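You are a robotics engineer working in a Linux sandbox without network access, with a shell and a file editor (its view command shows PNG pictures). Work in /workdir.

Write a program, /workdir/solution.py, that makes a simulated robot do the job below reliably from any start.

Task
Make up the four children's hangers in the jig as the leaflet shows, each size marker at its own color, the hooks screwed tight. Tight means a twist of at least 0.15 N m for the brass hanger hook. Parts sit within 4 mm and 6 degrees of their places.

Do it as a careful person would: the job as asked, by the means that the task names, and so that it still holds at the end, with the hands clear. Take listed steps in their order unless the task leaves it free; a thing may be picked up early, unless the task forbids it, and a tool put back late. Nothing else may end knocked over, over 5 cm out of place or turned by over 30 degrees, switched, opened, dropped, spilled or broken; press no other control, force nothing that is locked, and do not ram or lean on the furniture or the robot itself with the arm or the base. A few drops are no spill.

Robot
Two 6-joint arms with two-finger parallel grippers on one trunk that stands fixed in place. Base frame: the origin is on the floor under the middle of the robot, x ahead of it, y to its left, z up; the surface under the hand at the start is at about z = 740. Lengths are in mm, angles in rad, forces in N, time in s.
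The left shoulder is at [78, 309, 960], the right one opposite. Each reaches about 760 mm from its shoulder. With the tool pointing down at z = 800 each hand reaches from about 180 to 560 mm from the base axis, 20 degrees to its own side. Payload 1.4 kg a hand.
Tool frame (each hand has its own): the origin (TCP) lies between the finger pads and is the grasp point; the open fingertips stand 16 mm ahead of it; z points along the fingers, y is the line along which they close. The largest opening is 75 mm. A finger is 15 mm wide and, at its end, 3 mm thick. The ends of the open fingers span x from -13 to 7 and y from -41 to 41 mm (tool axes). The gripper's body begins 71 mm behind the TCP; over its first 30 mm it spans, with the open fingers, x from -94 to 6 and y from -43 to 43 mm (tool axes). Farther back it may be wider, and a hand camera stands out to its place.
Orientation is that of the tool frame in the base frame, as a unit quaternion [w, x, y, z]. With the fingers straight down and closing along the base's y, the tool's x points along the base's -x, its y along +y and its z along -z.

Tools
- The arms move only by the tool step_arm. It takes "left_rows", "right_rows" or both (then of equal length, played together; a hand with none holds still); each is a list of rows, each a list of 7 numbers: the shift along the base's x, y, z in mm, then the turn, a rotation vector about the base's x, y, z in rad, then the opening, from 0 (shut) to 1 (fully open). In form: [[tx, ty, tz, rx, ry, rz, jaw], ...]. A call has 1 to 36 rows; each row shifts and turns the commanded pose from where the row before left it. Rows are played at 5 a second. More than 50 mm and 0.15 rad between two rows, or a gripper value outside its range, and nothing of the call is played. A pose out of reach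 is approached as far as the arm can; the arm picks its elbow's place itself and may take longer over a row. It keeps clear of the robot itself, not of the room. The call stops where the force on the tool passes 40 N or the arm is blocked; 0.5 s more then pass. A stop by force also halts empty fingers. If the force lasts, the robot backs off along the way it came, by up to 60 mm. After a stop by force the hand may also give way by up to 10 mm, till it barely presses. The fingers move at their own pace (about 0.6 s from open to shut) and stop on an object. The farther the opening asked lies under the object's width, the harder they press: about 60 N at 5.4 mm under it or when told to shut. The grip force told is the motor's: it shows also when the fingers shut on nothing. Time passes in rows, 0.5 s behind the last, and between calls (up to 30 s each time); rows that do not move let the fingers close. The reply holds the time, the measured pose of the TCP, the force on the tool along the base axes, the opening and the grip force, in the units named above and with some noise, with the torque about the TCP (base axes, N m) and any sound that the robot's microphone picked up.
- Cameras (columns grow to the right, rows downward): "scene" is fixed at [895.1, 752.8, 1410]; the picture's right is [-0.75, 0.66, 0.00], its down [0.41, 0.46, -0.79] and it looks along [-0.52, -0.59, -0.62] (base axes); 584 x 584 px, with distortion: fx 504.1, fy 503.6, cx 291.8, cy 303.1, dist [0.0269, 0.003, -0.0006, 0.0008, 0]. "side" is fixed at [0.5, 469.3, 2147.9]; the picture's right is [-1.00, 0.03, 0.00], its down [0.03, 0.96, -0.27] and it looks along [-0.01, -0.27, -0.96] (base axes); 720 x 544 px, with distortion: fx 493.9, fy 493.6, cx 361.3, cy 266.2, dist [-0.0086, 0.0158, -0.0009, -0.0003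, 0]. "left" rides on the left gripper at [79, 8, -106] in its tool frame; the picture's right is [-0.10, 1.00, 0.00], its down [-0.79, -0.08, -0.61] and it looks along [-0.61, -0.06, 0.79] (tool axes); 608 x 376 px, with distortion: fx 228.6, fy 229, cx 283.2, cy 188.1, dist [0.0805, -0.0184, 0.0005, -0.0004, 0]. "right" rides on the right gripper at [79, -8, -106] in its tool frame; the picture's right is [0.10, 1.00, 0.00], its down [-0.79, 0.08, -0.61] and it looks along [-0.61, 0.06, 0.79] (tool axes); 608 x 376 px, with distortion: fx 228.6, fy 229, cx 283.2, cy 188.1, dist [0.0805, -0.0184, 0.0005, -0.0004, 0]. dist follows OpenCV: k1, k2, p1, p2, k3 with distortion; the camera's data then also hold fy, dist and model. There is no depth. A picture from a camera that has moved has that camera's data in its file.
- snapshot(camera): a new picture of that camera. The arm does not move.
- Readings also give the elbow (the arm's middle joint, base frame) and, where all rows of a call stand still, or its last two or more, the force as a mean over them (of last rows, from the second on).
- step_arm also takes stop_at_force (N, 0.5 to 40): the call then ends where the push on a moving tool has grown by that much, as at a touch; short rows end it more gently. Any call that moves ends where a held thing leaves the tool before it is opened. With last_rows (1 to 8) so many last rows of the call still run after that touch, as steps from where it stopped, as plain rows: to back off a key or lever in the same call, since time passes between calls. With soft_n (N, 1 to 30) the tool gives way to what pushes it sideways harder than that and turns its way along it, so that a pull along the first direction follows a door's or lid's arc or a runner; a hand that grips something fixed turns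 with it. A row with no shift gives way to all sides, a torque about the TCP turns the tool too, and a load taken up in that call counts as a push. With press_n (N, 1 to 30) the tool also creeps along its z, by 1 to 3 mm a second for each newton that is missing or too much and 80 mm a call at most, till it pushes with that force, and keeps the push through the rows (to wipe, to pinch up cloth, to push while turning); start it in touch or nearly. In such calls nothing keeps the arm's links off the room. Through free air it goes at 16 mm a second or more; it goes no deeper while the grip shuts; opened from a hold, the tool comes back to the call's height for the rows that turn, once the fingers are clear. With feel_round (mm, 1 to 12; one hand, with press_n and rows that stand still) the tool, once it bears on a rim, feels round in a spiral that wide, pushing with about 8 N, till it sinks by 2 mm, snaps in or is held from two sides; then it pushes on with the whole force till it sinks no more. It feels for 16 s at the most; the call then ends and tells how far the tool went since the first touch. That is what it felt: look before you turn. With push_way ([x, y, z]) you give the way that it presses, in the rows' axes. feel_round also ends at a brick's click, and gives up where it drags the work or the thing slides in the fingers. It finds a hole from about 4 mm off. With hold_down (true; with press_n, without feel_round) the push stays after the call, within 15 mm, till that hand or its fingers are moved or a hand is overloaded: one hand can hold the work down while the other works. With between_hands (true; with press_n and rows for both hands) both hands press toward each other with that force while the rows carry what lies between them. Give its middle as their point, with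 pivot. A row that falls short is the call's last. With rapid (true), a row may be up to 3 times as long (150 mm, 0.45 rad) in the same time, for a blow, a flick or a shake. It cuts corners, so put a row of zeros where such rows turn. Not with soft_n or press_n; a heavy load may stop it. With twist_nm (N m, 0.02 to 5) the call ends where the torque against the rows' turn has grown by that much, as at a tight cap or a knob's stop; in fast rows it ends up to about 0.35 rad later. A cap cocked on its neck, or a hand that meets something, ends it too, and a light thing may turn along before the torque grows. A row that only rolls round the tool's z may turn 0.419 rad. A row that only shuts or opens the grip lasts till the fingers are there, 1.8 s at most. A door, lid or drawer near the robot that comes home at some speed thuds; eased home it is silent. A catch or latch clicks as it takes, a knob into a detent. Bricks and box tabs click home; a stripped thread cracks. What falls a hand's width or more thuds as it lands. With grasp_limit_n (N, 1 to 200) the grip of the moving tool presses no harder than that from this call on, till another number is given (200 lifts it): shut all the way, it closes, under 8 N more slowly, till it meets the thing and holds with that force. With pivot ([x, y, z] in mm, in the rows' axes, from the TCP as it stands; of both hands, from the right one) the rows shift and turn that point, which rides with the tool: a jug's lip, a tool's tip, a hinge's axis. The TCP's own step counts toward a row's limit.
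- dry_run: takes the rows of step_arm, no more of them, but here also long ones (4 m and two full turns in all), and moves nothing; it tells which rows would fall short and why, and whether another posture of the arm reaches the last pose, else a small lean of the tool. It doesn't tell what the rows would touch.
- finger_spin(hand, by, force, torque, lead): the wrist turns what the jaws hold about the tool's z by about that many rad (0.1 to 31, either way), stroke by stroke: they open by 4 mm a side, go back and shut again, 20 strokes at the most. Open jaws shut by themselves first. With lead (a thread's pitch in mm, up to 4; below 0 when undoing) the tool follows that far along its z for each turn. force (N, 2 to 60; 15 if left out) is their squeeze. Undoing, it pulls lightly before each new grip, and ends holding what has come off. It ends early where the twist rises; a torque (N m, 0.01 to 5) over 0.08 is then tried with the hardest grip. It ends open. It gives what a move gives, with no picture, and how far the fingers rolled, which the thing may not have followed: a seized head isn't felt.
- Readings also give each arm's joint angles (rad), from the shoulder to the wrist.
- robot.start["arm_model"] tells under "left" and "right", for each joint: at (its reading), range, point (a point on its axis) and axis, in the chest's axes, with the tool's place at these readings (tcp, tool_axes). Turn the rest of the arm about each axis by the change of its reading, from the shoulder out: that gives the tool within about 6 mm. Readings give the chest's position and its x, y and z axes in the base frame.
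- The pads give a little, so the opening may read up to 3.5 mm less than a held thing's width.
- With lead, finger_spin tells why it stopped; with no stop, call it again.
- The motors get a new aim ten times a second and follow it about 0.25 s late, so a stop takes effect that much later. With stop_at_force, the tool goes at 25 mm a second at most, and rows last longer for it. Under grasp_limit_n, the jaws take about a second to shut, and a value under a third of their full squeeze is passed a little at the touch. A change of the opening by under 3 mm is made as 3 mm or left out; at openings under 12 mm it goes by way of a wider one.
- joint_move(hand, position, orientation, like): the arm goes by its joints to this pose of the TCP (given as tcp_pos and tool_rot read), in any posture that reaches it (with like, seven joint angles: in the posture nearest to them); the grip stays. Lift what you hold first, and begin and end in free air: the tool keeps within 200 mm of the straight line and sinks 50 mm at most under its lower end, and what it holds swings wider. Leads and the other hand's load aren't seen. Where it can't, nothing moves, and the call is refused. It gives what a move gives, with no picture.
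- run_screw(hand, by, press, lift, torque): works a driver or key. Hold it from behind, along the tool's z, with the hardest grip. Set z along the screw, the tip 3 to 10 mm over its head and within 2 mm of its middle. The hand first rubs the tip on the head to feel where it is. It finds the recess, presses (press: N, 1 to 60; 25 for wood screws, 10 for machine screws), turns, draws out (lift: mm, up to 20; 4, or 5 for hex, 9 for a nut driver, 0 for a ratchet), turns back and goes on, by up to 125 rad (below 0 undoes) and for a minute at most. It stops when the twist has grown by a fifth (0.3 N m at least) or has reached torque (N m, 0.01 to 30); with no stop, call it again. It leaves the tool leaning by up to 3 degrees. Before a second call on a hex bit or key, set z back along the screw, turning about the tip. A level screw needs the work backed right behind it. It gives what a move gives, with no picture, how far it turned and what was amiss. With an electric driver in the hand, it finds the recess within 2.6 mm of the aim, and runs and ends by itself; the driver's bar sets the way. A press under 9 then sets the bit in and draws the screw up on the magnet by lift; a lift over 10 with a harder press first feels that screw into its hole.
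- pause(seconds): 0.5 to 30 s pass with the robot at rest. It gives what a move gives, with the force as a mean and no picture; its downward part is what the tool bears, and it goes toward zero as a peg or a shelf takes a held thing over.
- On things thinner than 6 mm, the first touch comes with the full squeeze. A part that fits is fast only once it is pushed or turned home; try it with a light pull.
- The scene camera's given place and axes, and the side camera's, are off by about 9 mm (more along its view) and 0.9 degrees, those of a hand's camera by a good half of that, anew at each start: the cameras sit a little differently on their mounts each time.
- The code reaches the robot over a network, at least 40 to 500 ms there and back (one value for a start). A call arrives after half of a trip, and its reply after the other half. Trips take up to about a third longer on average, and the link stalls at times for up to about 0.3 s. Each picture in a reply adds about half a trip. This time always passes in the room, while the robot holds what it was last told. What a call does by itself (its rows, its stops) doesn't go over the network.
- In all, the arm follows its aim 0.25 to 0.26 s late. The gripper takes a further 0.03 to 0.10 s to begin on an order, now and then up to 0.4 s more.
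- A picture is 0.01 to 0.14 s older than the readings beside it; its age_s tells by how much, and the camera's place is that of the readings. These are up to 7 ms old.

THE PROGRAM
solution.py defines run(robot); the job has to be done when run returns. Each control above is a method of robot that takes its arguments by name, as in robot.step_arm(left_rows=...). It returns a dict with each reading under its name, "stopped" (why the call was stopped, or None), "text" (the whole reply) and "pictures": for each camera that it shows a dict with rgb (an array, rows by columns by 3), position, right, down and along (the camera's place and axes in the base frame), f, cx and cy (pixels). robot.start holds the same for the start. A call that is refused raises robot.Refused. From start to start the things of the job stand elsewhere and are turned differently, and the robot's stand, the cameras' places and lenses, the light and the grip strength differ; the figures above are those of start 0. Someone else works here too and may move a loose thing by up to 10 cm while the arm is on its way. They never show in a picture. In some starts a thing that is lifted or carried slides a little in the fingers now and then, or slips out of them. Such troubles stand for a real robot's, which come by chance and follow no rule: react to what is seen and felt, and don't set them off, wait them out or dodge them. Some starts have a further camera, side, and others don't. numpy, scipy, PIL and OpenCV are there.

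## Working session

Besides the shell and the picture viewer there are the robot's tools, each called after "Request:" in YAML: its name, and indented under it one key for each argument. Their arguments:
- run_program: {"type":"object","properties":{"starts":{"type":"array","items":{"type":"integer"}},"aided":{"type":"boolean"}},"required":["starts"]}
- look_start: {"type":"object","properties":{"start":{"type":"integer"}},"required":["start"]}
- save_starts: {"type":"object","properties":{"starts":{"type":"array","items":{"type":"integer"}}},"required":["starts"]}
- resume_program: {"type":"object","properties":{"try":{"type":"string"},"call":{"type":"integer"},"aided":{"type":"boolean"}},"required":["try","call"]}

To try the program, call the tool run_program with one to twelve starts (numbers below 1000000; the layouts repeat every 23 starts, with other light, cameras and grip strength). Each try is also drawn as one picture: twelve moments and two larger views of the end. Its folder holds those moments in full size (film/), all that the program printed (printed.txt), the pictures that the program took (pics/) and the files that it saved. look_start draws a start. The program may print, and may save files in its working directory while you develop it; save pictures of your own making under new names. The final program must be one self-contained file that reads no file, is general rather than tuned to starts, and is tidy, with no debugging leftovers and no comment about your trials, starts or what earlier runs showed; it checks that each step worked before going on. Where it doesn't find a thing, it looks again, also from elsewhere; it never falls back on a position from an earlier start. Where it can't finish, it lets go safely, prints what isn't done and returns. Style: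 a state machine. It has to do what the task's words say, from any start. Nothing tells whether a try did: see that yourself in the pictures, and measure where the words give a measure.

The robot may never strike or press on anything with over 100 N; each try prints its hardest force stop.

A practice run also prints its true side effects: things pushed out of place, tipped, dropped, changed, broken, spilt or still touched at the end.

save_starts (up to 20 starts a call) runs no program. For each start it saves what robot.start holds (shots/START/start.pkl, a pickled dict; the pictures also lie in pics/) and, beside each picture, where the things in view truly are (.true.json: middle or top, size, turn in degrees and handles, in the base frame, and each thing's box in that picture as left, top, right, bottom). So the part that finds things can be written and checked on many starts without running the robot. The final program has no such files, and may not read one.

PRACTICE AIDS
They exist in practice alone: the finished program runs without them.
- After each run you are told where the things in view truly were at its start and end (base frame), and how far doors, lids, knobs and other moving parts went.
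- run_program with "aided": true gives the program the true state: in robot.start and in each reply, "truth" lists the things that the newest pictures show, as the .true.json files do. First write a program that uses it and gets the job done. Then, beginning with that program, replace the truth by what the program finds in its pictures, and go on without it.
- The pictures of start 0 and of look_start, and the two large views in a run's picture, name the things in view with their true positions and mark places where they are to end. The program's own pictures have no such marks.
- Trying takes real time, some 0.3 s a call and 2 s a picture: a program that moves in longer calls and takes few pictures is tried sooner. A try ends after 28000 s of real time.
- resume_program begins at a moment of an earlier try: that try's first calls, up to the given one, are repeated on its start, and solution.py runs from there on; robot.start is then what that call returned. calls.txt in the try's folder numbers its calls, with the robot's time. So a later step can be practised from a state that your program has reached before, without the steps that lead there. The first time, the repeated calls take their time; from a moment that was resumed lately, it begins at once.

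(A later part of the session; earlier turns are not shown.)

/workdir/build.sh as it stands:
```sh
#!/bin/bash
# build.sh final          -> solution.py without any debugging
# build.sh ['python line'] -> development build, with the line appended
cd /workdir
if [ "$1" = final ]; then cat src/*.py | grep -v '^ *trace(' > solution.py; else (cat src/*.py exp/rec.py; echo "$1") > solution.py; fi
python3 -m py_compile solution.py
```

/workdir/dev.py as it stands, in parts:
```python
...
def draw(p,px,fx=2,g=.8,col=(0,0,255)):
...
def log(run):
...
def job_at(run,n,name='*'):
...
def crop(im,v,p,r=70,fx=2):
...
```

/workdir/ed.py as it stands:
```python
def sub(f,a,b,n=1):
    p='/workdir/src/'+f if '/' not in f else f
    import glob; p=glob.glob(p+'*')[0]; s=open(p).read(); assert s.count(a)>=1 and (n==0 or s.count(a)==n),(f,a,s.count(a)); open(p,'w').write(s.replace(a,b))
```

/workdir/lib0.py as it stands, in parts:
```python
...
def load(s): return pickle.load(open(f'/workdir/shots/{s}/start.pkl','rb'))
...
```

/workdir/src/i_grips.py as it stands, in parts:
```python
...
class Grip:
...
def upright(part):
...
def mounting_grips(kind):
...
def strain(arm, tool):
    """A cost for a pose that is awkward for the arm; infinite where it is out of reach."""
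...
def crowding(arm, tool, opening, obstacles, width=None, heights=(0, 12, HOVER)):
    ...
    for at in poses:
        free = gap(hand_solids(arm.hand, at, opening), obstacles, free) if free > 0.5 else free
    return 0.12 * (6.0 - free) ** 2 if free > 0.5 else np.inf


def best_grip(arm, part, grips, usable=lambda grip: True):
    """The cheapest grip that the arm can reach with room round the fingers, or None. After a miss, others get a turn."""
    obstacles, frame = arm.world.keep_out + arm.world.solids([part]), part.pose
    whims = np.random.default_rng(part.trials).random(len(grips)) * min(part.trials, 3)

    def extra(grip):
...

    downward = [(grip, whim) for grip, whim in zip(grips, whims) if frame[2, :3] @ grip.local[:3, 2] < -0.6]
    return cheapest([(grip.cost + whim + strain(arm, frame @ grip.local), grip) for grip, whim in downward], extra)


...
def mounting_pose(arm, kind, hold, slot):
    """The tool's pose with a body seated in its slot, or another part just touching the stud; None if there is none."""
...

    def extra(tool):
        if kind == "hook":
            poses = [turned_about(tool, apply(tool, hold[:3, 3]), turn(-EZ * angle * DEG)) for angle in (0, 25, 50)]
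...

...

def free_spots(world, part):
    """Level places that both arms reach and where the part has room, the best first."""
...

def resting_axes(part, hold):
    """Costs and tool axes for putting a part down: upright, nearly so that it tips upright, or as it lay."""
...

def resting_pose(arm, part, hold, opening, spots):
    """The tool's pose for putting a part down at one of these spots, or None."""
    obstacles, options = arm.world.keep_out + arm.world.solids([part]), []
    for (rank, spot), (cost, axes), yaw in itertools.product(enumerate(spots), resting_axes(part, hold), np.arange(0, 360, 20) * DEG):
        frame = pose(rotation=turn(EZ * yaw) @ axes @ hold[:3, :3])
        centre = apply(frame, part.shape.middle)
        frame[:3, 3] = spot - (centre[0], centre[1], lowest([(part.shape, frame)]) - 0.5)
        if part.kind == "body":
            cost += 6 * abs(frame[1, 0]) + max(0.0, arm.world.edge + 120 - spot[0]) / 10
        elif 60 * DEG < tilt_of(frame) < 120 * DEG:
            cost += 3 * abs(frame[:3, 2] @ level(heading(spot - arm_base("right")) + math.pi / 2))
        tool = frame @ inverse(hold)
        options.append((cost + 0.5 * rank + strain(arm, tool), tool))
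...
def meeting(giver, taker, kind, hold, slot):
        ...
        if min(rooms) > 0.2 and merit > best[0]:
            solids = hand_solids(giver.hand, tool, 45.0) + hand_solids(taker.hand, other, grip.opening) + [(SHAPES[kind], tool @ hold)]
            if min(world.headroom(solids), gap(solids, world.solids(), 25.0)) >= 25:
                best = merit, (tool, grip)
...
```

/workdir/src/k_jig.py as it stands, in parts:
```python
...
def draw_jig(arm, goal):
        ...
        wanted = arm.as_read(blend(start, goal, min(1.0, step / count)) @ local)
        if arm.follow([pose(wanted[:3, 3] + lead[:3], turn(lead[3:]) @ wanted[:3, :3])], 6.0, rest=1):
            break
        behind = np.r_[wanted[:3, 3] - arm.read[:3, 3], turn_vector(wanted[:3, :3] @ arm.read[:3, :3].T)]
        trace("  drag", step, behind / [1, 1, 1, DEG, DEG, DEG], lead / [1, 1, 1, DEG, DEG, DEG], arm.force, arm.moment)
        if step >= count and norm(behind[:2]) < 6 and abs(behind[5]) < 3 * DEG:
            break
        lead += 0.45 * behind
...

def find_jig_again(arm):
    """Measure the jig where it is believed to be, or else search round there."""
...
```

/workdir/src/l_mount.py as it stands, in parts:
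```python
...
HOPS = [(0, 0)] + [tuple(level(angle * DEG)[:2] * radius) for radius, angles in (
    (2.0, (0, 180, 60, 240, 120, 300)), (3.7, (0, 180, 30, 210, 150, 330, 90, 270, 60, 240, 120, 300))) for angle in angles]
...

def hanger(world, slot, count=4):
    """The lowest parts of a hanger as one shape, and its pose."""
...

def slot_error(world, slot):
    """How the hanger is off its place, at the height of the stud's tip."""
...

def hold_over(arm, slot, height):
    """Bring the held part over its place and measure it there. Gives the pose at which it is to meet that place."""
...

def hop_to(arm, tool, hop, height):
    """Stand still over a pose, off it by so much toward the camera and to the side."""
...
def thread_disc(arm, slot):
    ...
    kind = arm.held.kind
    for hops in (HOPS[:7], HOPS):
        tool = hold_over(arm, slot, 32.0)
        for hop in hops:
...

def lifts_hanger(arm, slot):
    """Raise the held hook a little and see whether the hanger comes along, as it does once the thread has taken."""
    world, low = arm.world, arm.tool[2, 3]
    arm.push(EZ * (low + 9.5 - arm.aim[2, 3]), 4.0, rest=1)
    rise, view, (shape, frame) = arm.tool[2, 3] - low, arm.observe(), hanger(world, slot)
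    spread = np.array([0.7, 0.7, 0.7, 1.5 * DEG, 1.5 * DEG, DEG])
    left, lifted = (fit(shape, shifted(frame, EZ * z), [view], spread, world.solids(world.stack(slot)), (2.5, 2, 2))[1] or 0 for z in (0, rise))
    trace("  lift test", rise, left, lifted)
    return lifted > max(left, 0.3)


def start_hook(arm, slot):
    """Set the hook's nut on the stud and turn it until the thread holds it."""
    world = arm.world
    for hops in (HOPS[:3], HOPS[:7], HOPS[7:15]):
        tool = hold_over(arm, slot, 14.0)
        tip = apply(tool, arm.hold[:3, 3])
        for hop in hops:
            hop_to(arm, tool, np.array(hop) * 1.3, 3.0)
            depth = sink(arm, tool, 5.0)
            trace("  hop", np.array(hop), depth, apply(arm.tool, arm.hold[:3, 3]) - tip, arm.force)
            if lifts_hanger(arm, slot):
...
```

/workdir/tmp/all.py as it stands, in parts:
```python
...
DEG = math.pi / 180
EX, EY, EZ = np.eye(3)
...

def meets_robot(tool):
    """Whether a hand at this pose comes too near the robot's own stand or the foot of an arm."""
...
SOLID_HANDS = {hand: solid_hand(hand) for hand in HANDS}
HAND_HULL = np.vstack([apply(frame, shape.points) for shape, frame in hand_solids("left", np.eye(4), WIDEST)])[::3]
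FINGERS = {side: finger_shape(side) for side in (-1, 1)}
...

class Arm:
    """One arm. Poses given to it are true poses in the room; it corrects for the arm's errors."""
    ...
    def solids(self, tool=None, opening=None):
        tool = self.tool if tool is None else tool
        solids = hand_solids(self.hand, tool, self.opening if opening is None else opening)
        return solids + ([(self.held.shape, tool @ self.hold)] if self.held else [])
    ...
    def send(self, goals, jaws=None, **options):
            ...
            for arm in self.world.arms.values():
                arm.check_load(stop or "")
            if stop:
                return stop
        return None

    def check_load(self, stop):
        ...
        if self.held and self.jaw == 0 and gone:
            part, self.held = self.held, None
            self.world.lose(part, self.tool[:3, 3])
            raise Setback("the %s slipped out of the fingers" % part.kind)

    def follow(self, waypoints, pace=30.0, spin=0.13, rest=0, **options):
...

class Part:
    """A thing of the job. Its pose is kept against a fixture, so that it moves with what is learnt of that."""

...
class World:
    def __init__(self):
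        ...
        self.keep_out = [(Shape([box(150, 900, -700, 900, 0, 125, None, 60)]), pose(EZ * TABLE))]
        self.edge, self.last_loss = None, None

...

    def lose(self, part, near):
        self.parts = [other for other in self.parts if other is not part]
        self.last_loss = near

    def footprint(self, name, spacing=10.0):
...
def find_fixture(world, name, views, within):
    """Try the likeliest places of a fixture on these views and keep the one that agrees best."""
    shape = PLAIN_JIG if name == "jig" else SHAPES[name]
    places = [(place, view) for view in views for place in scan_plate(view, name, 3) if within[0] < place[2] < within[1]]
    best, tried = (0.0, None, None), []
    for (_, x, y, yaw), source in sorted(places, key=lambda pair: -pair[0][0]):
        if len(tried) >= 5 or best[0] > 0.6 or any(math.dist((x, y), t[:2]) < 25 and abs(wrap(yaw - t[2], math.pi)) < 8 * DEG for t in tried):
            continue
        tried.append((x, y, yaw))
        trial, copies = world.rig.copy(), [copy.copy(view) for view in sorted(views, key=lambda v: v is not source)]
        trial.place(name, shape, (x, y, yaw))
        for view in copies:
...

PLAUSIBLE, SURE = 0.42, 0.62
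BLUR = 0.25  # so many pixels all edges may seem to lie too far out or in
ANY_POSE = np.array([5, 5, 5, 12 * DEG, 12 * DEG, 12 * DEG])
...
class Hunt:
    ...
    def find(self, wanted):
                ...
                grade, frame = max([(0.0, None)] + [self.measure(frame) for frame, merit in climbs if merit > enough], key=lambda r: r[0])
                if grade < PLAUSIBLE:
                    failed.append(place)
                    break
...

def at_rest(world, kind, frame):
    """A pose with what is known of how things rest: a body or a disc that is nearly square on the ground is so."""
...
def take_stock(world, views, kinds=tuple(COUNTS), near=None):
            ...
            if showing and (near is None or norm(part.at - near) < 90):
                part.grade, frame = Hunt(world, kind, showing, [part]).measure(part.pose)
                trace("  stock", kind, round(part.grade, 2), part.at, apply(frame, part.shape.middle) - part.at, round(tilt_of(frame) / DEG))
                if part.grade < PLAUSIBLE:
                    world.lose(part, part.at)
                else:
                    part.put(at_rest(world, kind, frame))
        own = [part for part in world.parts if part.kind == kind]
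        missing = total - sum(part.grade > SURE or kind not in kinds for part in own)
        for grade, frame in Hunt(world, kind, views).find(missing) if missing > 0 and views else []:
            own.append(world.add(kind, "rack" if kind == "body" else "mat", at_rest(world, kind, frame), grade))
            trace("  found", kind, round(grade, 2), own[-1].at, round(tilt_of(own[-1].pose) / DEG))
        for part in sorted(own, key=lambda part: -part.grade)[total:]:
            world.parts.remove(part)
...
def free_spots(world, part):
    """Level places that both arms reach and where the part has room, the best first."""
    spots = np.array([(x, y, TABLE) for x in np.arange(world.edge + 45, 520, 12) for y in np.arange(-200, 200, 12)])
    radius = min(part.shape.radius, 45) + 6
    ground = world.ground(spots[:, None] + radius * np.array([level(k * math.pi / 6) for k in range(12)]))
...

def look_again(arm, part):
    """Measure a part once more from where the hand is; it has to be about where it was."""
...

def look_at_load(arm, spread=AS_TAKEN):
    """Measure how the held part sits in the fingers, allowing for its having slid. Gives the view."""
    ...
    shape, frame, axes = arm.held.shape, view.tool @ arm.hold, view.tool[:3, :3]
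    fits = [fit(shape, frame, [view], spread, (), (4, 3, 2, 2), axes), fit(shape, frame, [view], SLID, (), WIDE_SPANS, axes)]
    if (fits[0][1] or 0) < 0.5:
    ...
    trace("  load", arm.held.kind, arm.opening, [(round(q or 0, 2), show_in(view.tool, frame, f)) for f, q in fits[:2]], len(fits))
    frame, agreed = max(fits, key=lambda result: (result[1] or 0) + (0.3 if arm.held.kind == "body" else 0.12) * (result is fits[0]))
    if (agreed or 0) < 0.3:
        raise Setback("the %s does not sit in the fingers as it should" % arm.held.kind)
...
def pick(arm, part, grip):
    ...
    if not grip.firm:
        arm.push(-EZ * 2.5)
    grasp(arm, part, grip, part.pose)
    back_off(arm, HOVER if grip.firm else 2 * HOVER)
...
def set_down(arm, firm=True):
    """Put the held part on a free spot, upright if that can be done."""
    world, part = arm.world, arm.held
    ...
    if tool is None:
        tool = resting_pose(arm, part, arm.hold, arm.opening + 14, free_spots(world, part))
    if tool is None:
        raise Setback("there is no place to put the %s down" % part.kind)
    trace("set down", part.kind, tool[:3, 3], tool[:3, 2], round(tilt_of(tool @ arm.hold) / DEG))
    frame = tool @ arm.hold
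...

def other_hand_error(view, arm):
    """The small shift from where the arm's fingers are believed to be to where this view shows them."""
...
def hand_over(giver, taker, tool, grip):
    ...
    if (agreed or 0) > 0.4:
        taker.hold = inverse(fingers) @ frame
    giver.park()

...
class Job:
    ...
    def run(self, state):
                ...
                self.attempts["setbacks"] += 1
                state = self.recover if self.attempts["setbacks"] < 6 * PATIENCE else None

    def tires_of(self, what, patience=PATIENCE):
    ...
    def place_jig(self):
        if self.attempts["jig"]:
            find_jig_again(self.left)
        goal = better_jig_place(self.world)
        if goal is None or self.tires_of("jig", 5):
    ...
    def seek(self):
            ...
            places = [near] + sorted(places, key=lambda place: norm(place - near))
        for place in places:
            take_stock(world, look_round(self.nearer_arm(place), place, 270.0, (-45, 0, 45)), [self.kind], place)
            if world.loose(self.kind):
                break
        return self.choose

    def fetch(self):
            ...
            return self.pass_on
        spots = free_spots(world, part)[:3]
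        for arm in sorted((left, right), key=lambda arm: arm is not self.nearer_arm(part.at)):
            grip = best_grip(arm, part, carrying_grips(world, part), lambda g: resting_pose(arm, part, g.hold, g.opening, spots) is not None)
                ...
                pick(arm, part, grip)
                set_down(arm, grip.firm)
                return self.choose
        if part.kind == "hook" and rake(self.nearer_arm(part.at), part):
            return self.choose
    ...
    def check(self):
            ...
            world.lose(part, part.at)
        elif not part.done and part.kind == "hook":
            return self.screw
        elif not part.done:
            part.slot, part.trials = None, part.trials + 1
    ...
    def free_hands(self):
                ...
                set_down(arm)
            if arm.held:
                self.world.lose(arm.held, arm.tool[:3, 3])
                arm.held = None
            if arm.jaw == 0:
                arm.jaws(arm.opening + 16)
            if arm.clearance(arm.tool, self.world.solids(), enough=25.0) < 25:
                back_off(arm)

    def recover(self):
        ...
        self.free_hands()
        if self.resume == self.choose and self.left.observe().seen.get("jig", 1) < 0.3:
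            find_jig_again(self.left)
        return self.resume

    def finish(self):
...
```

View /workdir/tmp/o.png

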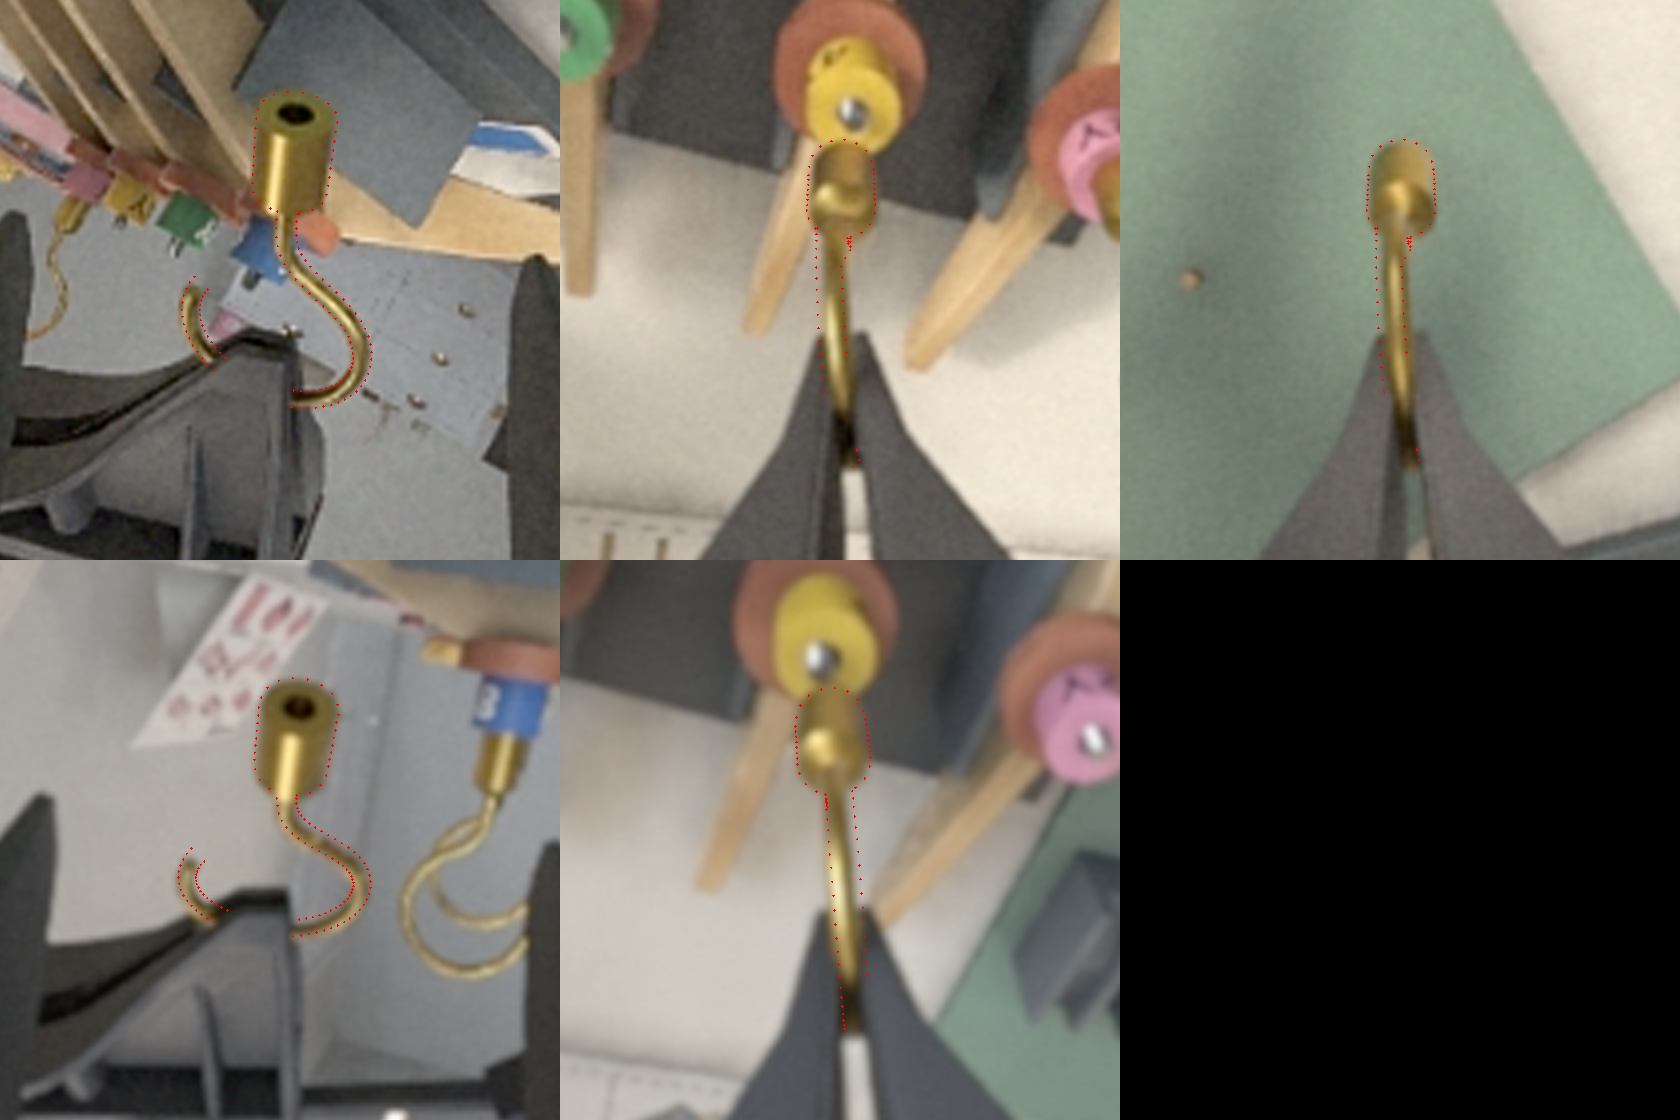

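```bash
cd /workdir && cat > tmp/b7.py <<'E'
from dev import *
run='021_start8'; L=log(run); j=job_at(run,850,'fetch'); w=j.world
for n in range(850,861):
    r=L[n]
    if 'right_tcp_pos' in r:
        j.right.note(r); T=j.right.tool; print(n,r['call'],len(r['kw'].get('right_rows',[])),T[:3,3],T[:3,1].round(2).tolist(),r['right_opening'],r['right_ft_force'],round(lowest(hand_solids('right',T,r['right_opening'])[:2]),1))
WRIST = Shape([Piece(lathe([(31, -30), (31, 72)], None, 14, 8).corners, None), box(-112, -30, -44, 44, -36, 36, None, 14)])
def wrist_solid(hand, tool):
    wrist = apply(tool, WRIST_IN_TOOL)
    out = level(heading(wrist - arm_base(hand)))
    link = unit(out * (tool[:3,2] @ out) + EZ * tool[2,2])
    across = np.cross(EZ, out)
    return WRIST, pose(wrist, np.array([link, across, np.cross(link, across)]).T)
ims=[]
for s in (0,3,4):
    st=pickle.load(open(f'/workdir/shots/{s}/start.pkl','rb')); p=Picture(st['pictures']['scene'])
    for hand in ('left',):
        w_,x,y,z=st[hand+'_tool_rot']; T=pose(st[hand+'_tcp_pos'],Rotation.from_quat([x,y,z,w_]).as_matrix())
        im=draw(p,np.zeros((0,2)),3,.55)
        for (sh,fr),col in zip([wrist_solid(hand,T)]+hand_solids(hand,T,75)[2:],((0,0,255),(0,255,0))):
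            for pc in sh.pieces: cv2.polylines(im,[cv2.convexHull(((p.project(apply(fr,pc.corners))+.5)*3).astype(np.int32))],True,col,1)
        ims.append(crop(im,p,apply(T,WRIST_IN_TOOL),105,3))
cv2.imwrite('tmp/o.png',np.hstack(ims))
E
python3 -c "exec(open('tmp/b7.py').read())"
```

```text
850 step_arm 2 [601.4  36.4 774.1] [-0.85, 0.53, -0.01] 19.4 [-6.9, -4.3, 1.3] 759.4
851 step_arm 2 [602.5  38.6 776.6] [-0.85, 0.53, -0.01] 19.4 [4.0, 2.1, -0.6] 762.1
852 step_arm 2 [601.4  36.9 774.3] [-0.84, 0.53, -0.01] 19.4 [3.1, 2.5, -1.6] 759.7
853 step_arm 2 [603.2  38.3 778.6] [-0.85, 0.53, -0.01] 19.4 [-3.4, -2.0, 0.8] 764.1
854 step_arm 2 [602.   37.2 777.2] [-0.85, 0.53, -0.0] 19.4 [-2.2, -0.3, 0.0] 762.7
855 step_arm 6 [602.   37.2 759.6] [-0.85, 0.53, -0.0] 19.4 [-0.1, -0.7, 0.8] 745.1
856 step_arm 2 [601.8  36.6 756. ] [-0.85, 0.53, -0.01] 19.4 [3.6, 1.2, 1.7] 741.6
857 step_arm 2 [601.3  38.6 756.8] [-0.84, 0.54, -0.01] 19.4 [0.9, 1.0, -0.5] 742.2
858 step_arm 1 [601.9  38.7 756.5] [-0.84, 0.54, -0.01] 19.4 [3.0, 1.5, -0.6] 742.0
859 step_arm 5 [605.7  40.9 760.3] [-0.85, 0.53, -0.02] 0.0 [2.9, 1.3, 0.2] 746.0
860 step_arm 3 [605.8  40.7 760.2] [-0.85, 0.53, -0.02] 16.0 [0.4, 0.7, -0.3] 745.7
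```

View /workdir/tmp/o.png

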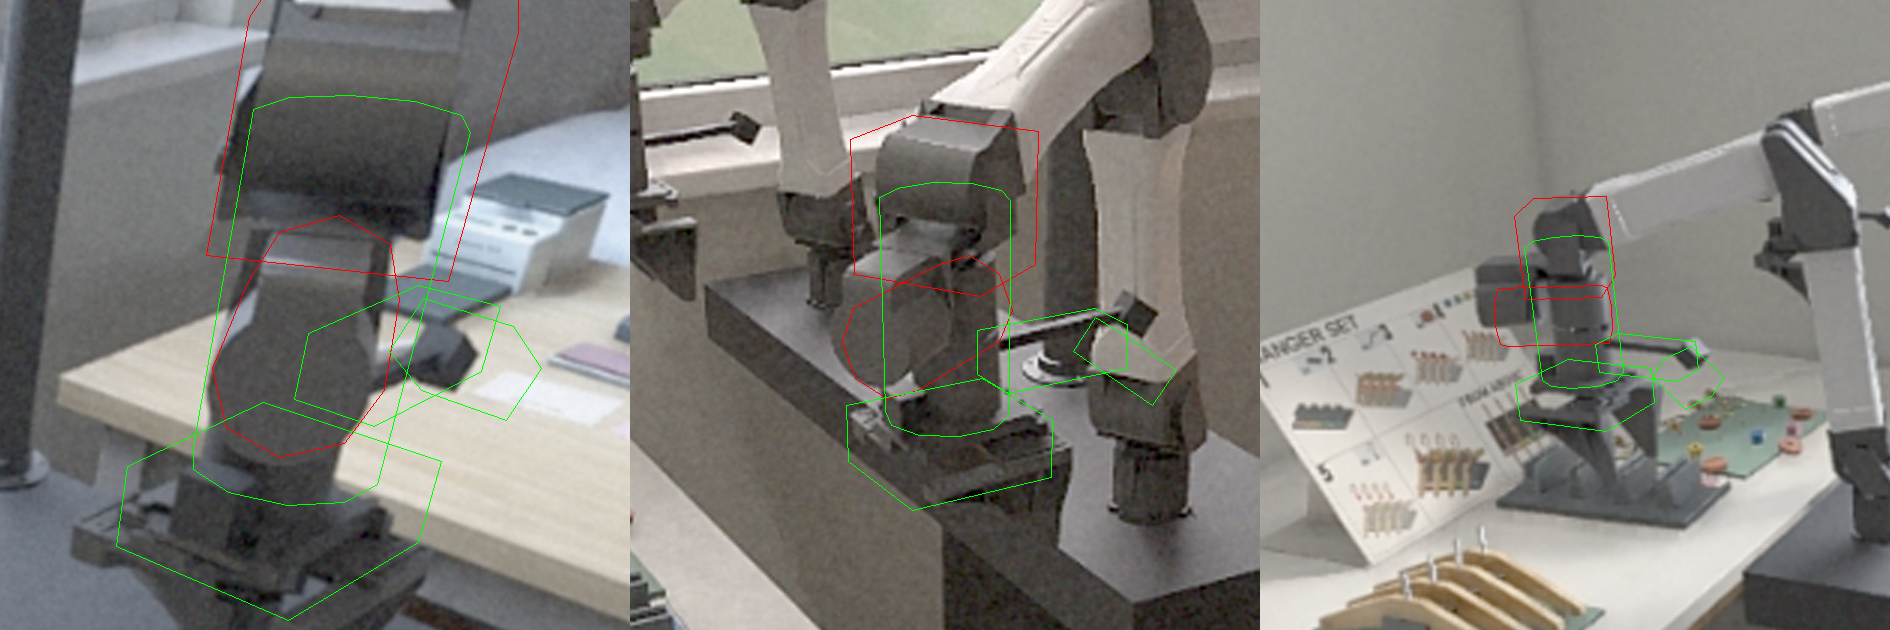

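```bash
cd /workdir && python3 - <<'E'
from ed import sub
# wrist
sub('c_','''def meets_robot(tool):''','''def arm_solids(hand, tool, opening):
    """The hand in the room, with the link behind it, whose motor stands far out."""
    wrist = apply(tool, WRIST_IN_TOOL)
    out = level(heading(wrist - arm_base(hand)))
    along, across = unit(out * (tool[:3, 2] @ out) + EZ * tool[2, 2]), np.array([-out[1], out[0], 0.0])
    return hand_solids(hand, tool, opening) + [(SOLID_WRIST, pose(wrist, np.array([along, across, np.cross(along, across)]).T))]


def meets_robot(tool):''')
sub('c_','''HAND_HULL =''','''SOLID_WRIST = Shape([lathe([(33, -30), (33, 80)], None, 14, 8), box(-112, -30, -44, 44, -36, 36, None, 14)])
HAND_HULL =''')
sub('f_','''        solids = hand_solids(self.hand, tool, self.opening if''','''        solids = arm_solids(self.hand, tool, self.opening if''')
sub('i_','''        free = gap(hand_solids(arm.hand, at, opening), obstacles, free)''','''        free = gap(arm_solids(arm.hand, at, opening), obstacles, free)''')
sub('i_','''            solids = hand_solids(giver.hand, tool, 45.0) + hand_solids(taker.hand, other, grip.opening) + [(SHAPES[kind], tool @ hold)]
            if min(world.headroom(solids), gap(solids, world.solids(), 25.0)) >= 25:''','''            giving, taking = arm_solids(giver.hand, tool, 45.0), arm_solids(taker.hand, other, grip.opening)
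            solids = giving + taking + [(SHAPES[kind], tool @ hold)]
            if min(world.headroom(solids), gap(solids, world.solids(), 25.0)) >= 25 and gap(giving, taking) > 8:''')
# bumps and slips
sub('f_','''class Arm:''','''class Bump(Setback):
    """An arm has run into something."""


class Arm:''')
sub('f_','''                arm.check_load(stop or "")
            if stop:
                return stop''','''                arm.check_load(stop or "")
            if stop and ("blocked" in stop or "force on the tool" in stop):
                raise Bump("the %s arm has run into something" % self.hand)
            if stop:
                return stop''')
sub('f_','''            part, self.held = self.held, None
            self.world.lose(part, self.tool[:3, 3])
            raise Setback("the %s slipped out of the fingers" % part.kind)
''','''            raise Setback("the %s slipped out of the fingers" % self.lose_load().kind)

    def lose_load(self):
        """Until it is found, the part is taken to have fallen back to where it was picked up."""
        part, self.held = self.held, None
        part.grade, self.world.fallen, self.world.last_loss = 0.0, True, self.tool[:3, 3]
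        return part
''')
sub('g_','''        self.edge, self.last_loss = None, None''','''        self.edge, self.last_loss, self.fallen = None, None, False''')
sub('g_','''    def lose(self, part, near):
        self.parts = [other for other in self.parts if other is not part]
        self.last_loss = near
''','''    def lose(self, part):
        self.parts.remove(part)
        if part.grade > SURE:
            self.last_loss = part.at

    def sure_of(self, kind):
        return sum(part.kind == kind and part.grade > SURE for part in self.parts)
''')
sub('g_','''class Part:
    """A thing of the job.''','''# Grades, from 0 to 1, for how well the pictures bear a part out.
PLAUSIBLE, SURE = 0.42, 0.62


class Part:
    """A thing of the job.''')
sub('h_','''PLAUSIBLE, SURE = 0.42, 0.62
''','''FAR_OFF = 680.0  # beyond this x the leaflet may stand, whose drawings look much like parts
''')
sub('h_','''                if grade < PLAUSIBLE:
                    failed.append(place)''','''                if grade < PLAUSIBLE or grade < SURE and frame[0, 3] > FAR_OFF:
                    failed.append(place)''')
sub('h_','''                part.grade, frame = Hunt(world, kind, showing, [part]).measure(part.pose)
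                trace("  stock", kind, round(part.grade, 2), part.at, apply(frame, part.shape.middle) - part.at, round(tilt_of(frame) / DEG))
                if part.grade < PLAUSIBLE:
                    world.lose(part, part.at)
                else:
                    part.put(at_rest(world, kind, frame))
        own = [part for part in world.parts if part.kind == kind]
        missing = total - sum(part.grade > SURE or kind not in kinds for part in own)
        for grade, frame in Hunt(world, kind, views).find(missing) if missing > 0 and views else []:
            own.append(world.add(kind, "rack" if kind == "body" else "mat", at_rest(world, kind, frame), grade))
''','''                grade, frame = Hunt(world, kind, showing, [part]).measure(part.pose)
                trace("  stock", kind, round(grade, 2), part.at, apply(frame, part.shape.middle) - part.at, round(tilt_of(frame) / DEG))
                if grade < PLAUSIBLE:
                    world.lose(part)
                else:
                    part.grade = grade
                    part.put(at_rest(world, kind, frame))
        own = [part for part in world.parts if part.kind == kind]
        missing = total - (world.sure_of(kind) if kind in kinds else len(own))
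        for grade, frame in Hunt(world, kind, views).find(missing) if missing > 0 and views else []:
            own.append(world.add(kind, home_of(kind), at_rest(world, kind, frame), grade))
''')
sub('h_','''def at_rest(''','''def home_of(kind):
    return "rack" if kind == "body" else "mat"


def at_rest(''')
# fixtures found again
sub('g_','''    """Try the likeliest places of a fixture on these views and keep the one that agrees best."""
    shape = PLAIN_JIG if name == "jig" else SHAPES[name]
    places = [(place, view) for view in views for place in scan_plate(view, name, 3) if within[0] < place[2] < within[1]]
    best, tried = (0.0, None, None), []
''','''    """Try the likeliest places of a fixture on these views and keep the one that agrees best.

    One that was known before is first tried near its old place, and is taken not to have been turned round."""
    shape = world.rig.shapes.get(name, PLAIN_JIG if name == "jig" else SHAPES[name])
    places = [(place, view) for view in views for place in scan_plate(view, name, 3) if within[0] < place[2] < within[1]]
    if name in world.rig.fixtures:
        old = world.rig.values[world.rig.fixtures[name]]
        places = [((1.0, *old), view) for view in views[:1]] + [((*p[:3], old[2] + wrap(p[3] - old[2], math.pi)), view) for p, view in places]
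    best, tried = (0.0, None, None), []
''')
s=open('src/k_jig.py').read(); s=s[:s.index('def find_jig_again')].rstrip()+'\n'; open('src/k_jig.py','w').write(s)
sub('j_','''def look_again(arm, part):''','''def find_again(arm, name):
    """Measure a fixture where it is believed to be, or else search round there. Tells whether it was seen."""
    before = arm.world.fixture(name)
    views = look_round(arm, before[:3, 3] + EZ * 20, 270.0, (-55, 0, 50))
    trace("seen", name, [view.seen for view in views], show(before, arm.world.fixture(name)))
    if views and np.median([view.seen.get(name, 0) for view in views]) > 0.42:
        return True
    return find_fixture(arm.world, name, views, (before[1, 3] - 150, before[1, 3] + 150))


def look_again(arm, part):''')
sub('k_','''        if arm.follow([pose(wanted[:3, 3] + lead[:3], turn(lead[3:]) @ wanted[:3, :3])], 6.0, rest=1):
            break
''','''        try:
            if arm.follow([pose(wanted[:3, 3] + lead[:3], turn(lead[3:]) @ wanted[:3, :3])], 6.0, rest=1):
                break
        except Bump:
            break
''')
# load
sub('j_','''    frame, agreed = max(fits, key=lambda result: (result[1] or 0) + (0.3 if arm.held.kind == "body" else 0.12) * (result is fits[0]))
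''','''
    def merit(result):
        """A change that shows little, as one along the camera's sight does, has to fit the better."""
        depths = [np.linalg.norm(apply(at, shape.core) - view.eye, axis=1) for at in (frame, result[0])]
        return (result[1] or 0) + 0.1 * (result is fits[0]) - 0.045 * min(6.0, np.abs(depths[1] - depths[0]).mean())

    trace("   merits", [merit(result) for result in fits])
    frame, agreed = max(fits, key=merit)
''')
sub('j_','''def look_at_load(arm, spread=AS_TAKEN):''','''def look_at_load(arm):''')
sub('j_','''    fits = [fit(shape, frame, [view], spread, (), (4, 3, 2, 2), axes)''','''    fits = [fit(shape, frame, [view], AS_TAKEN, (), (4, 3, 2, 2), axes)''')
sub('j_','''        taker.hold = inverse(fingers) @ frame
''','''        along_pads = difference(np.eye(4), inverse(fingers) @ frame @ inverse(taker.hold)) * (1, 0, 1, 0, 1, 0)
        taker.hold = nudge(np.eye(4), along_pads) @ taker.hold
''')
sub('j_','''        arm.push(-EZ * 2.5)
''','''        arm.push(-EZ * 6.0, 3.0, rest=1)
''')
sub('j_','''        tool = resting_pose(arm, part, arm.hold, arm.opening + 14, free_spots(world, part))
    if tool is None:
        raise Setback("there is no place to put the %s down" % part.kind)
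''','''        tool = resting_pose(arm, part, arm.hold, arm.opening + 14, free_spots(world, part, abs(arm.hold[2, 2]) > 0.7))
    if tool is None:
        tool = part.pose @ inverse(arm.hold)
''')
sub('j_','''    """Put the held part on a free spot, upright if that can be done."""''','''    """Put the held part on a free spot, upright if that can be done, or else back where it was."""''')
sub('j_','''def other_hand_error(''','''def put_down_anyhow(arm):
    """Lower the held part onto whatever is under it; afterwards it has to be looked for."""
    for _ in range(12):
        room = arm.clearance(arm.aim, arm.world.solids(), enough=40.0)
        if room > 2 and arm.room(shifted(arm.aim, -EZ * room)) > 0.02:
            arm.push(-EZ * room, 8.0)
    arm.lose_load()


def other_hand_error(''')
# spots
sub('i_','''def best_grip(arm, part, grips, usable=lambda grip: True):
    """The cheapest grip that the arm can reach with room round the fingers, or None. After a miss, others get a turn."""
    obstacles, frame = arm.world.keep_out + arm.world.solids([part]), part.pose
    whims = np.random.default_rng(part.trials).random(len(grips)) * min(part.trials, 3)
''','''def whims(part, count):
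    """Chance costs that let other choices have their turn after a miss."""
    return np.random.default_rng(part.trials).random(count) * min(part.trials, 3)


def best_grip(arm, part, grips, usable=lambda grip: True, frame=None):
    """The cheapest grip that the arm can reach with room round the fingers, or None."""
    obstacles, frame = arm.world.keep_out + arm.world.solids([part]), part.pose if frame is None else frame
''')
sub('i_','''zip(grips, whims) if''','''zip(grips, whims(part, len(grips))) if''')
s=open('src/i_grips.py').read()
a=s.index('def free_spots'); b=s.index('def resting_axes')
s=s[:a]+'''def free_spots(world, part, standing):
    """Level places between the arms where the part has room, the best first; the left hand has to be able to take a standing one."""
    small = part.kind in DISCS or part.kind == "hook" and standing
    spots = np.array([(x, y, TABLE) for x in np.arange(world.edge + 45, 540, 10) for y in np.arange(-200, 260, 10)])
    radius = 22.0 if small else 51.0
    ground = world.ground(spots[:, None] + radius * np.array([level(k * math.pi / 6) for k in range(12)]))
    spots[:, 2] = ground.max(1)
    things = np.vstack([apply(frame, shape.points) for shape, frame in world.solids([part])])
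    room = cKDTree(things[things[:, 2] > world.ground(things, 1.0) + 1, :2]).query(spots[:, :2])[0] - radius
    reach = np.max([np.linalg.norm((spots - arm_base(hand))[:, :2], axis=1) for hand in HANDS], 0)
    costs = np.maximum(reach - 400, 0) / 25 + np.maximum(45 - room, 0) / 10 + np.maximum(world.edge + 90 - spots[:, 0], 0) / 25
    chosen = []
    for k in np.argsort(costs):
        if np.ptp(ground[k]) == 0 and spots[k, 2] < TABLE + JIG_PLATE and room[k] > 3 and len(chosen) < 12:
            chosen += [spots[k]] if all(norm(spots[k] - other) > 30 for other in chosen) else []
    left, grips = world.arms["left"], mounting_grips(part.kind)
    frames = [flat_pose(*spot - EZ * part.shape.low[2], left.bearing(spot)) for spot in chosen]
    return [spot for spot, frame in zip(chosen, frames) if not small or best_grip(left, part, grips, frame=frame)] or chosen


'''+s[b:]
a=s.index('def resting_pose'); b=s.index('    def extra(tool):\n        if gap([(part.shape')
s=s[:a]+'''def resting_pose(arm, part, hold, opening, spots):
    """The tool's pose for putting a part down at one of these spots, or None."""
    obstacles, options = arm.world.keep_out + arm.world.solids([part]), []
    for cost, axes in resting_axes(part, hold):
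        frame = pose(rotation=axes) @ hold
        floor = min(lowest([(part.shape, frame)]) - 0.5, lowest(hand_solids(arm.hand, pose(rotation=axes), opening)[:2]))
        local = pose(-np.r_[apply(frame, part.shape.middle)[:2], floor], axes)
        for spot, rank in zip(spots, 0.5 * np.arange(len(spots)) + whims(part, len(spots))):
            for tool in (flat_pose(*spot, yaw) @ local for yaw in np.arange(0, 360, 20) * DEG):
                options.append((cost + rank + awkwardness(arm.world, part.kind, tool @ hold) + strain(arm, tool), tool))

'''+s[b:]
s=s.replace('''def resting_pose(''','''def awkwardness(world, kind, frame):
    """A cost for a part that is put down turned so that it is hard to take up again."""
    if kind == "body":
        return 6 * abs(frame[1, 0]) + max(0.0, world.edge + 120 - frame[0, 3]) / 10
    if 60 * DEG < tilt_of(frame) < 120 * DEG:
        return 3 * abs(frame[:3, 2] @ level(world.arms["right"].bearing(frame[:3, 3]) + math.pi / 2))
    return 3 * abs(frame[:3, 1] @ level(world.arms["left"].bearing(frame[:3, 3]))) if kind == "hook" else 0.0


def resting_pose(''')
open('src/i_grips.py','w').write(s)
# mounting
s=open('src/l_mount.py').read()
a=s.index('def hanger('); b=s.index('def slot_error')
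s=s[:a]+'''def as_one(parts):
    """Parts as one shape, and its pose."""
    frame = parts[0].pose
    return Group([(part.shape, inverse(frame) @ part.pose) for part in parts]), frame


def measure_hanger(world, slot, views, spread=IN_SLOT, spans=WIDE_SPANS):
    """Move a hanger to where the views show it. Gives the share of its edges that agree, or of its discs' if that is less."""
    parts, screens = world.stack(slot), world.solids(world.stack(slot))
    shape, before = as_one(parts)
    frame, agreed = max((fit(shape, before, views, spread, screens, some) for some in (spans, spans[-3:])), key=lambda r: r[1] or 0)
    if (agreed or 0) > 0.35:
        for part in parts:
            part.put(frame @ inverse(before) @ part.pose)
    on_top = fit(*as_one(parts[1:3]), views, IN_SLOT / 8, screens, (2, 2))[1] if parts[1:] else None
    trace("  hanger", slot, agreed, on_top, "moved", apply(frame, EZ * STUD_TOP) - apply(before, EZ * STUD_TOP), "off", slot_error(world, slot) / [1, 1, 1, DEG, DEG, DEG])
    return min(agreed or 0.0, 1.0 if on_top is None else on_top)


'''+s[b:]
a=s.index('def hold_over('); b=s.index('def hop_to')
s=s[:a]+'''def hold_over(arm, slot, height, doubtful=False):
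    """Bring the held part over its place and measure it there. Gives the pose at which it is to meet that place.

    When in doubt, or when things do not show where they should, the jig and the hanger are measured anew first."""
    world, kind = arm.world, arm.held.kind

    def base():
        return world.fixture("jig") if kind == "body" else world.stack(slot)[0].pose

    for _ in range(3):
        if doubtful:
            back_off(arm, 25.0)
            find_again(arm, "jig")
            if kind != "body":
                measure_hanger(world, slot, look_at_hanger(arm, slot))
        planned = mounting_pose(arm, kind, arm.hold, slot)
        if planned is None:
            break
        local = inverse(base()) @ planned @ arm.hold
        arm.travel(shifted(planned, EZ * height))
        view = look_at_load(arm)
        doubtful = view.seen.get("jig", 1) < 0.25 or kind != "body" and measure_hanger(world, slot, [view], IN_SLOT / 8, (3, 2, 2)) < 0.3
        tool = base() @ local @ inverse(arm.hold)
        if not doubtful and apart(tool, planned)[1] < 5 * DEG:
            return tool
    raise Setback("the %s cannot be brought to its place" % kind)


'''+s[b:]
a=s.index('def lifts_hanger('); b=s.index('def start_hook')
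s=s[:a]+'''def lifts_hanger(arm, slot):
    """Raise the held hook a little and see whether the hanger's discs come along, as they do once the thread has taken."""
    before = arm.look()
    arm.push(EZ * (arm.tool[2, 3] + 9.5 - arm.aim[2, 3]), 4.0, rest=1)
    after = arm.look()
    arm.rig.refresh([before, after])
    before.mask_gripper(3)
    marks = before.visible(*as_one(arm.world.stack(slot)[1:]))
    if len(marks) < 12:
        return False
    points = np.vstack([marks.at + marks.out * offset for offset in (-2.5, -1.2, 1.2, 2.5)])
    colours = before.sample(before.smooth, before.project(points))

    def mismatch(pixels):
        return min(np.abs(after.sample(after.smooth, pixels + shift) - colours).mean() for shift in itertools.product((-2, -1, 0, 1, 2), repeat=2))

    trace("  lift test", after.tool[2, 3] - before.tool[2, 3], mismatch(before.project(points)), mismatch(after.project(points)))
    return mismatch(before.project(points)) < 0.6 * mismatch(after.project(points))


'''+s[b:]
open('src/l_mount.py','w').write(s)
sub('l_','''    for hops in (HOPS[:7], HOPS):
        tool = hold_over(arm, slot, 32.0)''','''    for again, hops in enumerate((HOPS[:7], HOPS)):
        tool = hold_over(arm, slot, 32.0, again)''')
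sub('l_','''    for hops in (HOPS[:3], HOPS[:7], HOPS[7:15]):
        tool = hold_over(arm, slot, 14.0)''','''    for again, hops in enumerate((HOPS[:7], HOPS[:15])):
        tool = hold_over(arm, slot, 14.0, again)''')
# job
sub('m_','''                state = self.recover if self.attempts["setbacks"] < 6 * PATIENCE else None
''','''                if self.attempts["setbacks"] > 6 * PATIENCE:
                    self.resume = self.finish
                state = self.recover if self.attempts["setbacks"] < 7 * PATIENCE else None
''')
sub('m_','''        if self.attempts["jig"]:
            find_jig_again(self.left)
''','''        if self.attempts["jig"] and not find_again(self.left, "jig") and not self.tires_of("jig unseen", 2):
            raise Setback("the jig is not to be seen")
''')
sub('m_','''        for place in places:
            take_stock(world, look_round(self.nearer_arm(place), place, 270.0, (-45, 0, 45)), [self.kind], place)
            if world.loose(self.kind):
                break
''','''        known, world.fallen = world.sure_of(self.kind), False
        for count, place in enumerate(places):
            if count == 1:
                find_again(self.nearer_arm(world.fixture(home_of(self.kind))[:3, 3]), home_of(self.kind))
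            take_stock(world, look_round(self.nearer_arm(place), place, 270.0, (-45, 0, 45)), [self.kind], place)
            if world.sure_of(self.kind) > known:
                break
''')
sub('m_','''        spots = free_spots(world, part)[:3]
''','''        spots = free_spots(world, part, upright(part))[:5]
''')
sub('m_','''                set_down(arm, grip.firm)
                return''','''                set_down(arm, grip.firm)
                part.trials += self.tires_of(("carry", self.kind, slot), 1)
                return''')
sub('m_','''            world.lose(part, part.at)
''','''            world.lose(part)
            return self.seek
''')
sub('m_','''        elif not part.done and part.kind == "hook":
            return self.screw
        elif not part.done:''','''        if not part.done and part.kind == "hook":
            return self.screw
        if not part.done:''')
sub('m_','''            if arm.held:
                self.world.lose(arm.held, arm.tool[:3, 3])
                arm.held = None
            if arm.jaw == 0:
                arm.jaws(arm.opening + 16)
            if arm.clearance(arm.tool, self.world.solids(), enough=25.0) < 25:
                back_off(arm)
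''','''            if arm.held:
                put_down_anyhow(arm)
            if arm.jaw == 0:
                arm.jaws(arm.opening + 16)
            if arm.tool[2, 3] < TABLE + 130 or arm.clearance(arm.tool, self.world.solids(), enough=25.0) < 25:
                back_off(arm, max(HOVER, TABLE + 135 - arm.tool[2, 3]))
''')
sub('m_','''        if self.resume == self.choose and self.left.observe().seen.get("jig", 1) < 0.3:
            find_jig_again(self.left)
        return self.resume
''','''        if self.resume != self.choose:
            return self.resume
        find_again(self.left, "jig")
        return self.seek if self.world.fallen else self.choose
''')
E
grep -n "hanger(world\|find_jig_again\|\.lose(" src/*.py; ./build.sh "UNTIL=lambda job,name: job.attempts['setbacks']>12 or job.robot.t>6000"
```

```text
src/h_parts.py:179:                    world.lose(part)
src/l_mount.py:21:def measure_hanger(world, slot, views, spread=IN_SLOT, spans=WIDE_SPANS):
src/l_mount.py:59:                measure_hanger(world, slot, look_at_hanger(arm, slot))
src/l_mount.py:66:        doubtful = view.seen.get("jig", 1) < 0.25 or kind != "body" and measure_hanger(world, slot, [view], IN_SLOT / 8, (3, 2, 2)) < 0.3
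src/m_job.py:199:            seen, error = measure_hanger(world, slot, views) > 0.35, slot_error(world, slot)
src/m_job.py:203:            measure_hanger(world, slot, views, IN_SLOT / 2)
src/m_job.py:208:            world.lose(part)
src/m_job.py:221:            measure_hanger(world, slot, look_at_hanger(self.left, slot))
```

```bash
cd /workdir && python3 - <<'E'
from ed import sub
sub('m_','''        for arm in (self.right, self.left):
            if arm.held and not''','''        for arm in sorted((self.right, self.left), key=lambda arm: arm.held is not None):
            if arm.held and not''')
E
cat > tmp/b8.py <<'E'
__name__='x'
exec(open('tmp/a6.py').read())
def plan(run,n):
    j=job_at(run,n,'fetch'); w=j.world; part=j.part; left,right=j.left,j.right; slot=j.slot
    wall=min([w.fixture("mat")[1,3]-335]+[p.at[1]-75 for p in w.parts]); w.keep_out=[(Shape([box(150,900,wall-100,wall,0,600,None,200)]),pose(EZ*TABLE))]
    t=time.time(); print(run,n,part.kind,part.at,round(tilt_of(part.pose)/DEG))
    grip = best_grip(right, part, offering_grips(part.kind), lambda g: meeting(right, left, part.kind, g.hold, slot) is not None)
    print(' offer',grip and grip.cost, round(time.time()-t,1))
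    if grip: return
    spots=free_spots(w,part,upright(part))[:5]; print(' spots',spots,round(time.time()-t,1))
    for arm in (right,left):
        grip=best_grip(arm,part,carrying_grips(w,part),lambda g: resting_pose(arm,part,g.hold,g.opening,spots) is not None)
        if grip:
            T=resting_pose(arm,part,grip.hold,grip.opening,spots); print(' ',arm.hand,grip.cost,grip.firm,T[:3,3],T[:3,2],round(tilt_of(T@grip.hold)/DEG),round(time.time()-t,1)); break
plan('021_start11',717); plan('021_start11',747); plan('021_start1',399); plan('021_start8',567); plan('021_start8',842); plan('021_start4',700); plan('021_start0',1062); plan('021_start7',783)
E
python3 -c "exec(open('tmp/b8.py').read())"
```

```text
021_start11 717 hook [ 567.9 -174.4  786.7] 0
 offer None 0.0
 spots [array([376., -60., 740.]), array([366., -90., 740.]), array([ 426., -100.,  748.]), array([ 356., -120.,  740.]), array([ 416., -140.,  748.])] 0.1
  right 2.5 True [375.2 -59.4 819.8] [ 0.2 -0.2 -1. ] 0 0.4
021_start11 747 hook [ 447.9 -141.4  788.2] 2
 offer None 0.1
 spots [array([376., -60., 740.]), array([366., -90., 740.]), array([ 426., -100.,  748.]), array([ 356., -120.,  740.]), array([ 416., -140.,  748.])] 0.2
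  right 0.0 True [375.6 -59.7 820. ] [ 0.  0. -1.] 0 0.4
021_start1 399 ring [ 528.5 -305.4  751.6] 26
 offer None 0.0
 spots [array([373.,   0., 740.]), array([413.,   0., 740.]), array([363., -30., 740.]), array([413., -50., 748.]), array([353., -60., 740.])] 2.0
  right 0.0 True [372.6   0.3 757.8] [ 0.  0. -1.] 0 2.5
021_start8 567 green [ 474.9 -244.6  749.2] 89
 offer None 0.0
 spots [array([339.,   0., 748.]), array([349., -30., 748.]), array([299.,  40., 740.]), array([299., -50., 740.]), array([349., -70., 748.])] 2.4
  right 0.0 True [343.4 -65.3 766.5] [ 0.5 -0.4 -0.7] 170 2.8
021_start8 842 hook [618.3  20.4 743.4] 98
 offer None 0.0
 spots [array([379., -30., 748.]), array([379., -70., 748.]), array([ 389., -100.,  748.]), array([529., 100., 740.]), array([539., 130., 740.])] 0.0
  left 11.37329687063084 False [554.9 130.  758.2] [ 0.3 -0.5 -0.8] 98 0.7
021_start4 700 hook [ 616.  -154.9  750.4] 101
 offer None 0.0
 spots [array([360., -20., 740.]), array([350., -50., 740.]), array([350., -90., 740.]), array([ 350., -130.,  740.]), array([ 350., -170.,  740.])] 0.0
  right 10.670968605302694 False [328.9 -44.6 756.2] [ 0.4 -0.3 -0.9] 101 0.2
021_start0 1062 hook [ 609.3 -234.8  752. ] 97
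 offer 1.4285714285714286 0.5
021_start7 783 hook [465.4  12.4 752.5] 95
 offer 0.7142857142857143 0.4
```

```bash
cd /workdir && python3 - <<'E'
from ed import sub
sub('i_','''    radius = 22.0 if small else 51.0
''','''    radius = 22.0 if small else 46.0
''')
sub('i_','''    left, grips = world.arms["left"], mounting_grips(part.kind)
    frames = [flat_pose(*spot - EZ * part.shape.low[2], left.bearing(spot)) for spot in chosen]
    return [spot for spot, frame in zip(chosen, frames) if not small or best_grip(left, part, grips, frame=frame)] or chosen
''','''    if not small:
        return [spot for spot in chosen if norm((spot - arm_base("right"))[:2]) < 520] or chosen
    left, grips = world.arms["left"], mounting_grips(part.kind)
    return [spot for spot in chosen if best_grip(left, part, grips, frame=flat_pose(*spot - EZ * part.shape.low[2], left.bearing(spot)))] or chosen
''')
sub('i_','''the best first; the left hand has to be able to take a standing one."""''','''the best first.

    The left hand has to be able to take a standing part there, the right hand one that lies."""''')
E
cat > tmp/b9.py <<'E'
exec(open('tmp/b8.py').read().split("plan('021_start11',717)")[0])
j=job_at('021_start8',842,'fetch'); w=j.world; part=j.part
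print(part.pose[:3,2],part.pose[:3,3]); 
for arm in (j.right,j.left): print(why(j,arm,part,list(wire_grips(part.pose,w.ground))),why(j,arm,part,list(nut_grips())))
plan('021_start8',842)
E
python3 -c "exec(open('tmp/b9.py').read())"
```

```text
[ 0.2  1.  -0.1] [612.2 -17.5 748.7]
{'reach': 156, 'hover': 1, 'crowd hook': 3} {'not down': 420, 'reach': 414, 'ground': 6}
{'reach': 145, 'crowd hook': 7, 'ok': 8} {'not down': 420, 'reach': 402, 'ground': 18}
021_start8 842 hook [618.3  20.4 743.4] 98
 offer None 0.0
 spots [array([369., -30., 748.]), array([ 379., -100.,  748.]), array([379., -60., 748.]), array([ 389., -160.,  748.])] 0.0
  left 11.37329687063084 False [ 371.4 -165.8  824.4] [1. 0. 0.] 0 0.5
```

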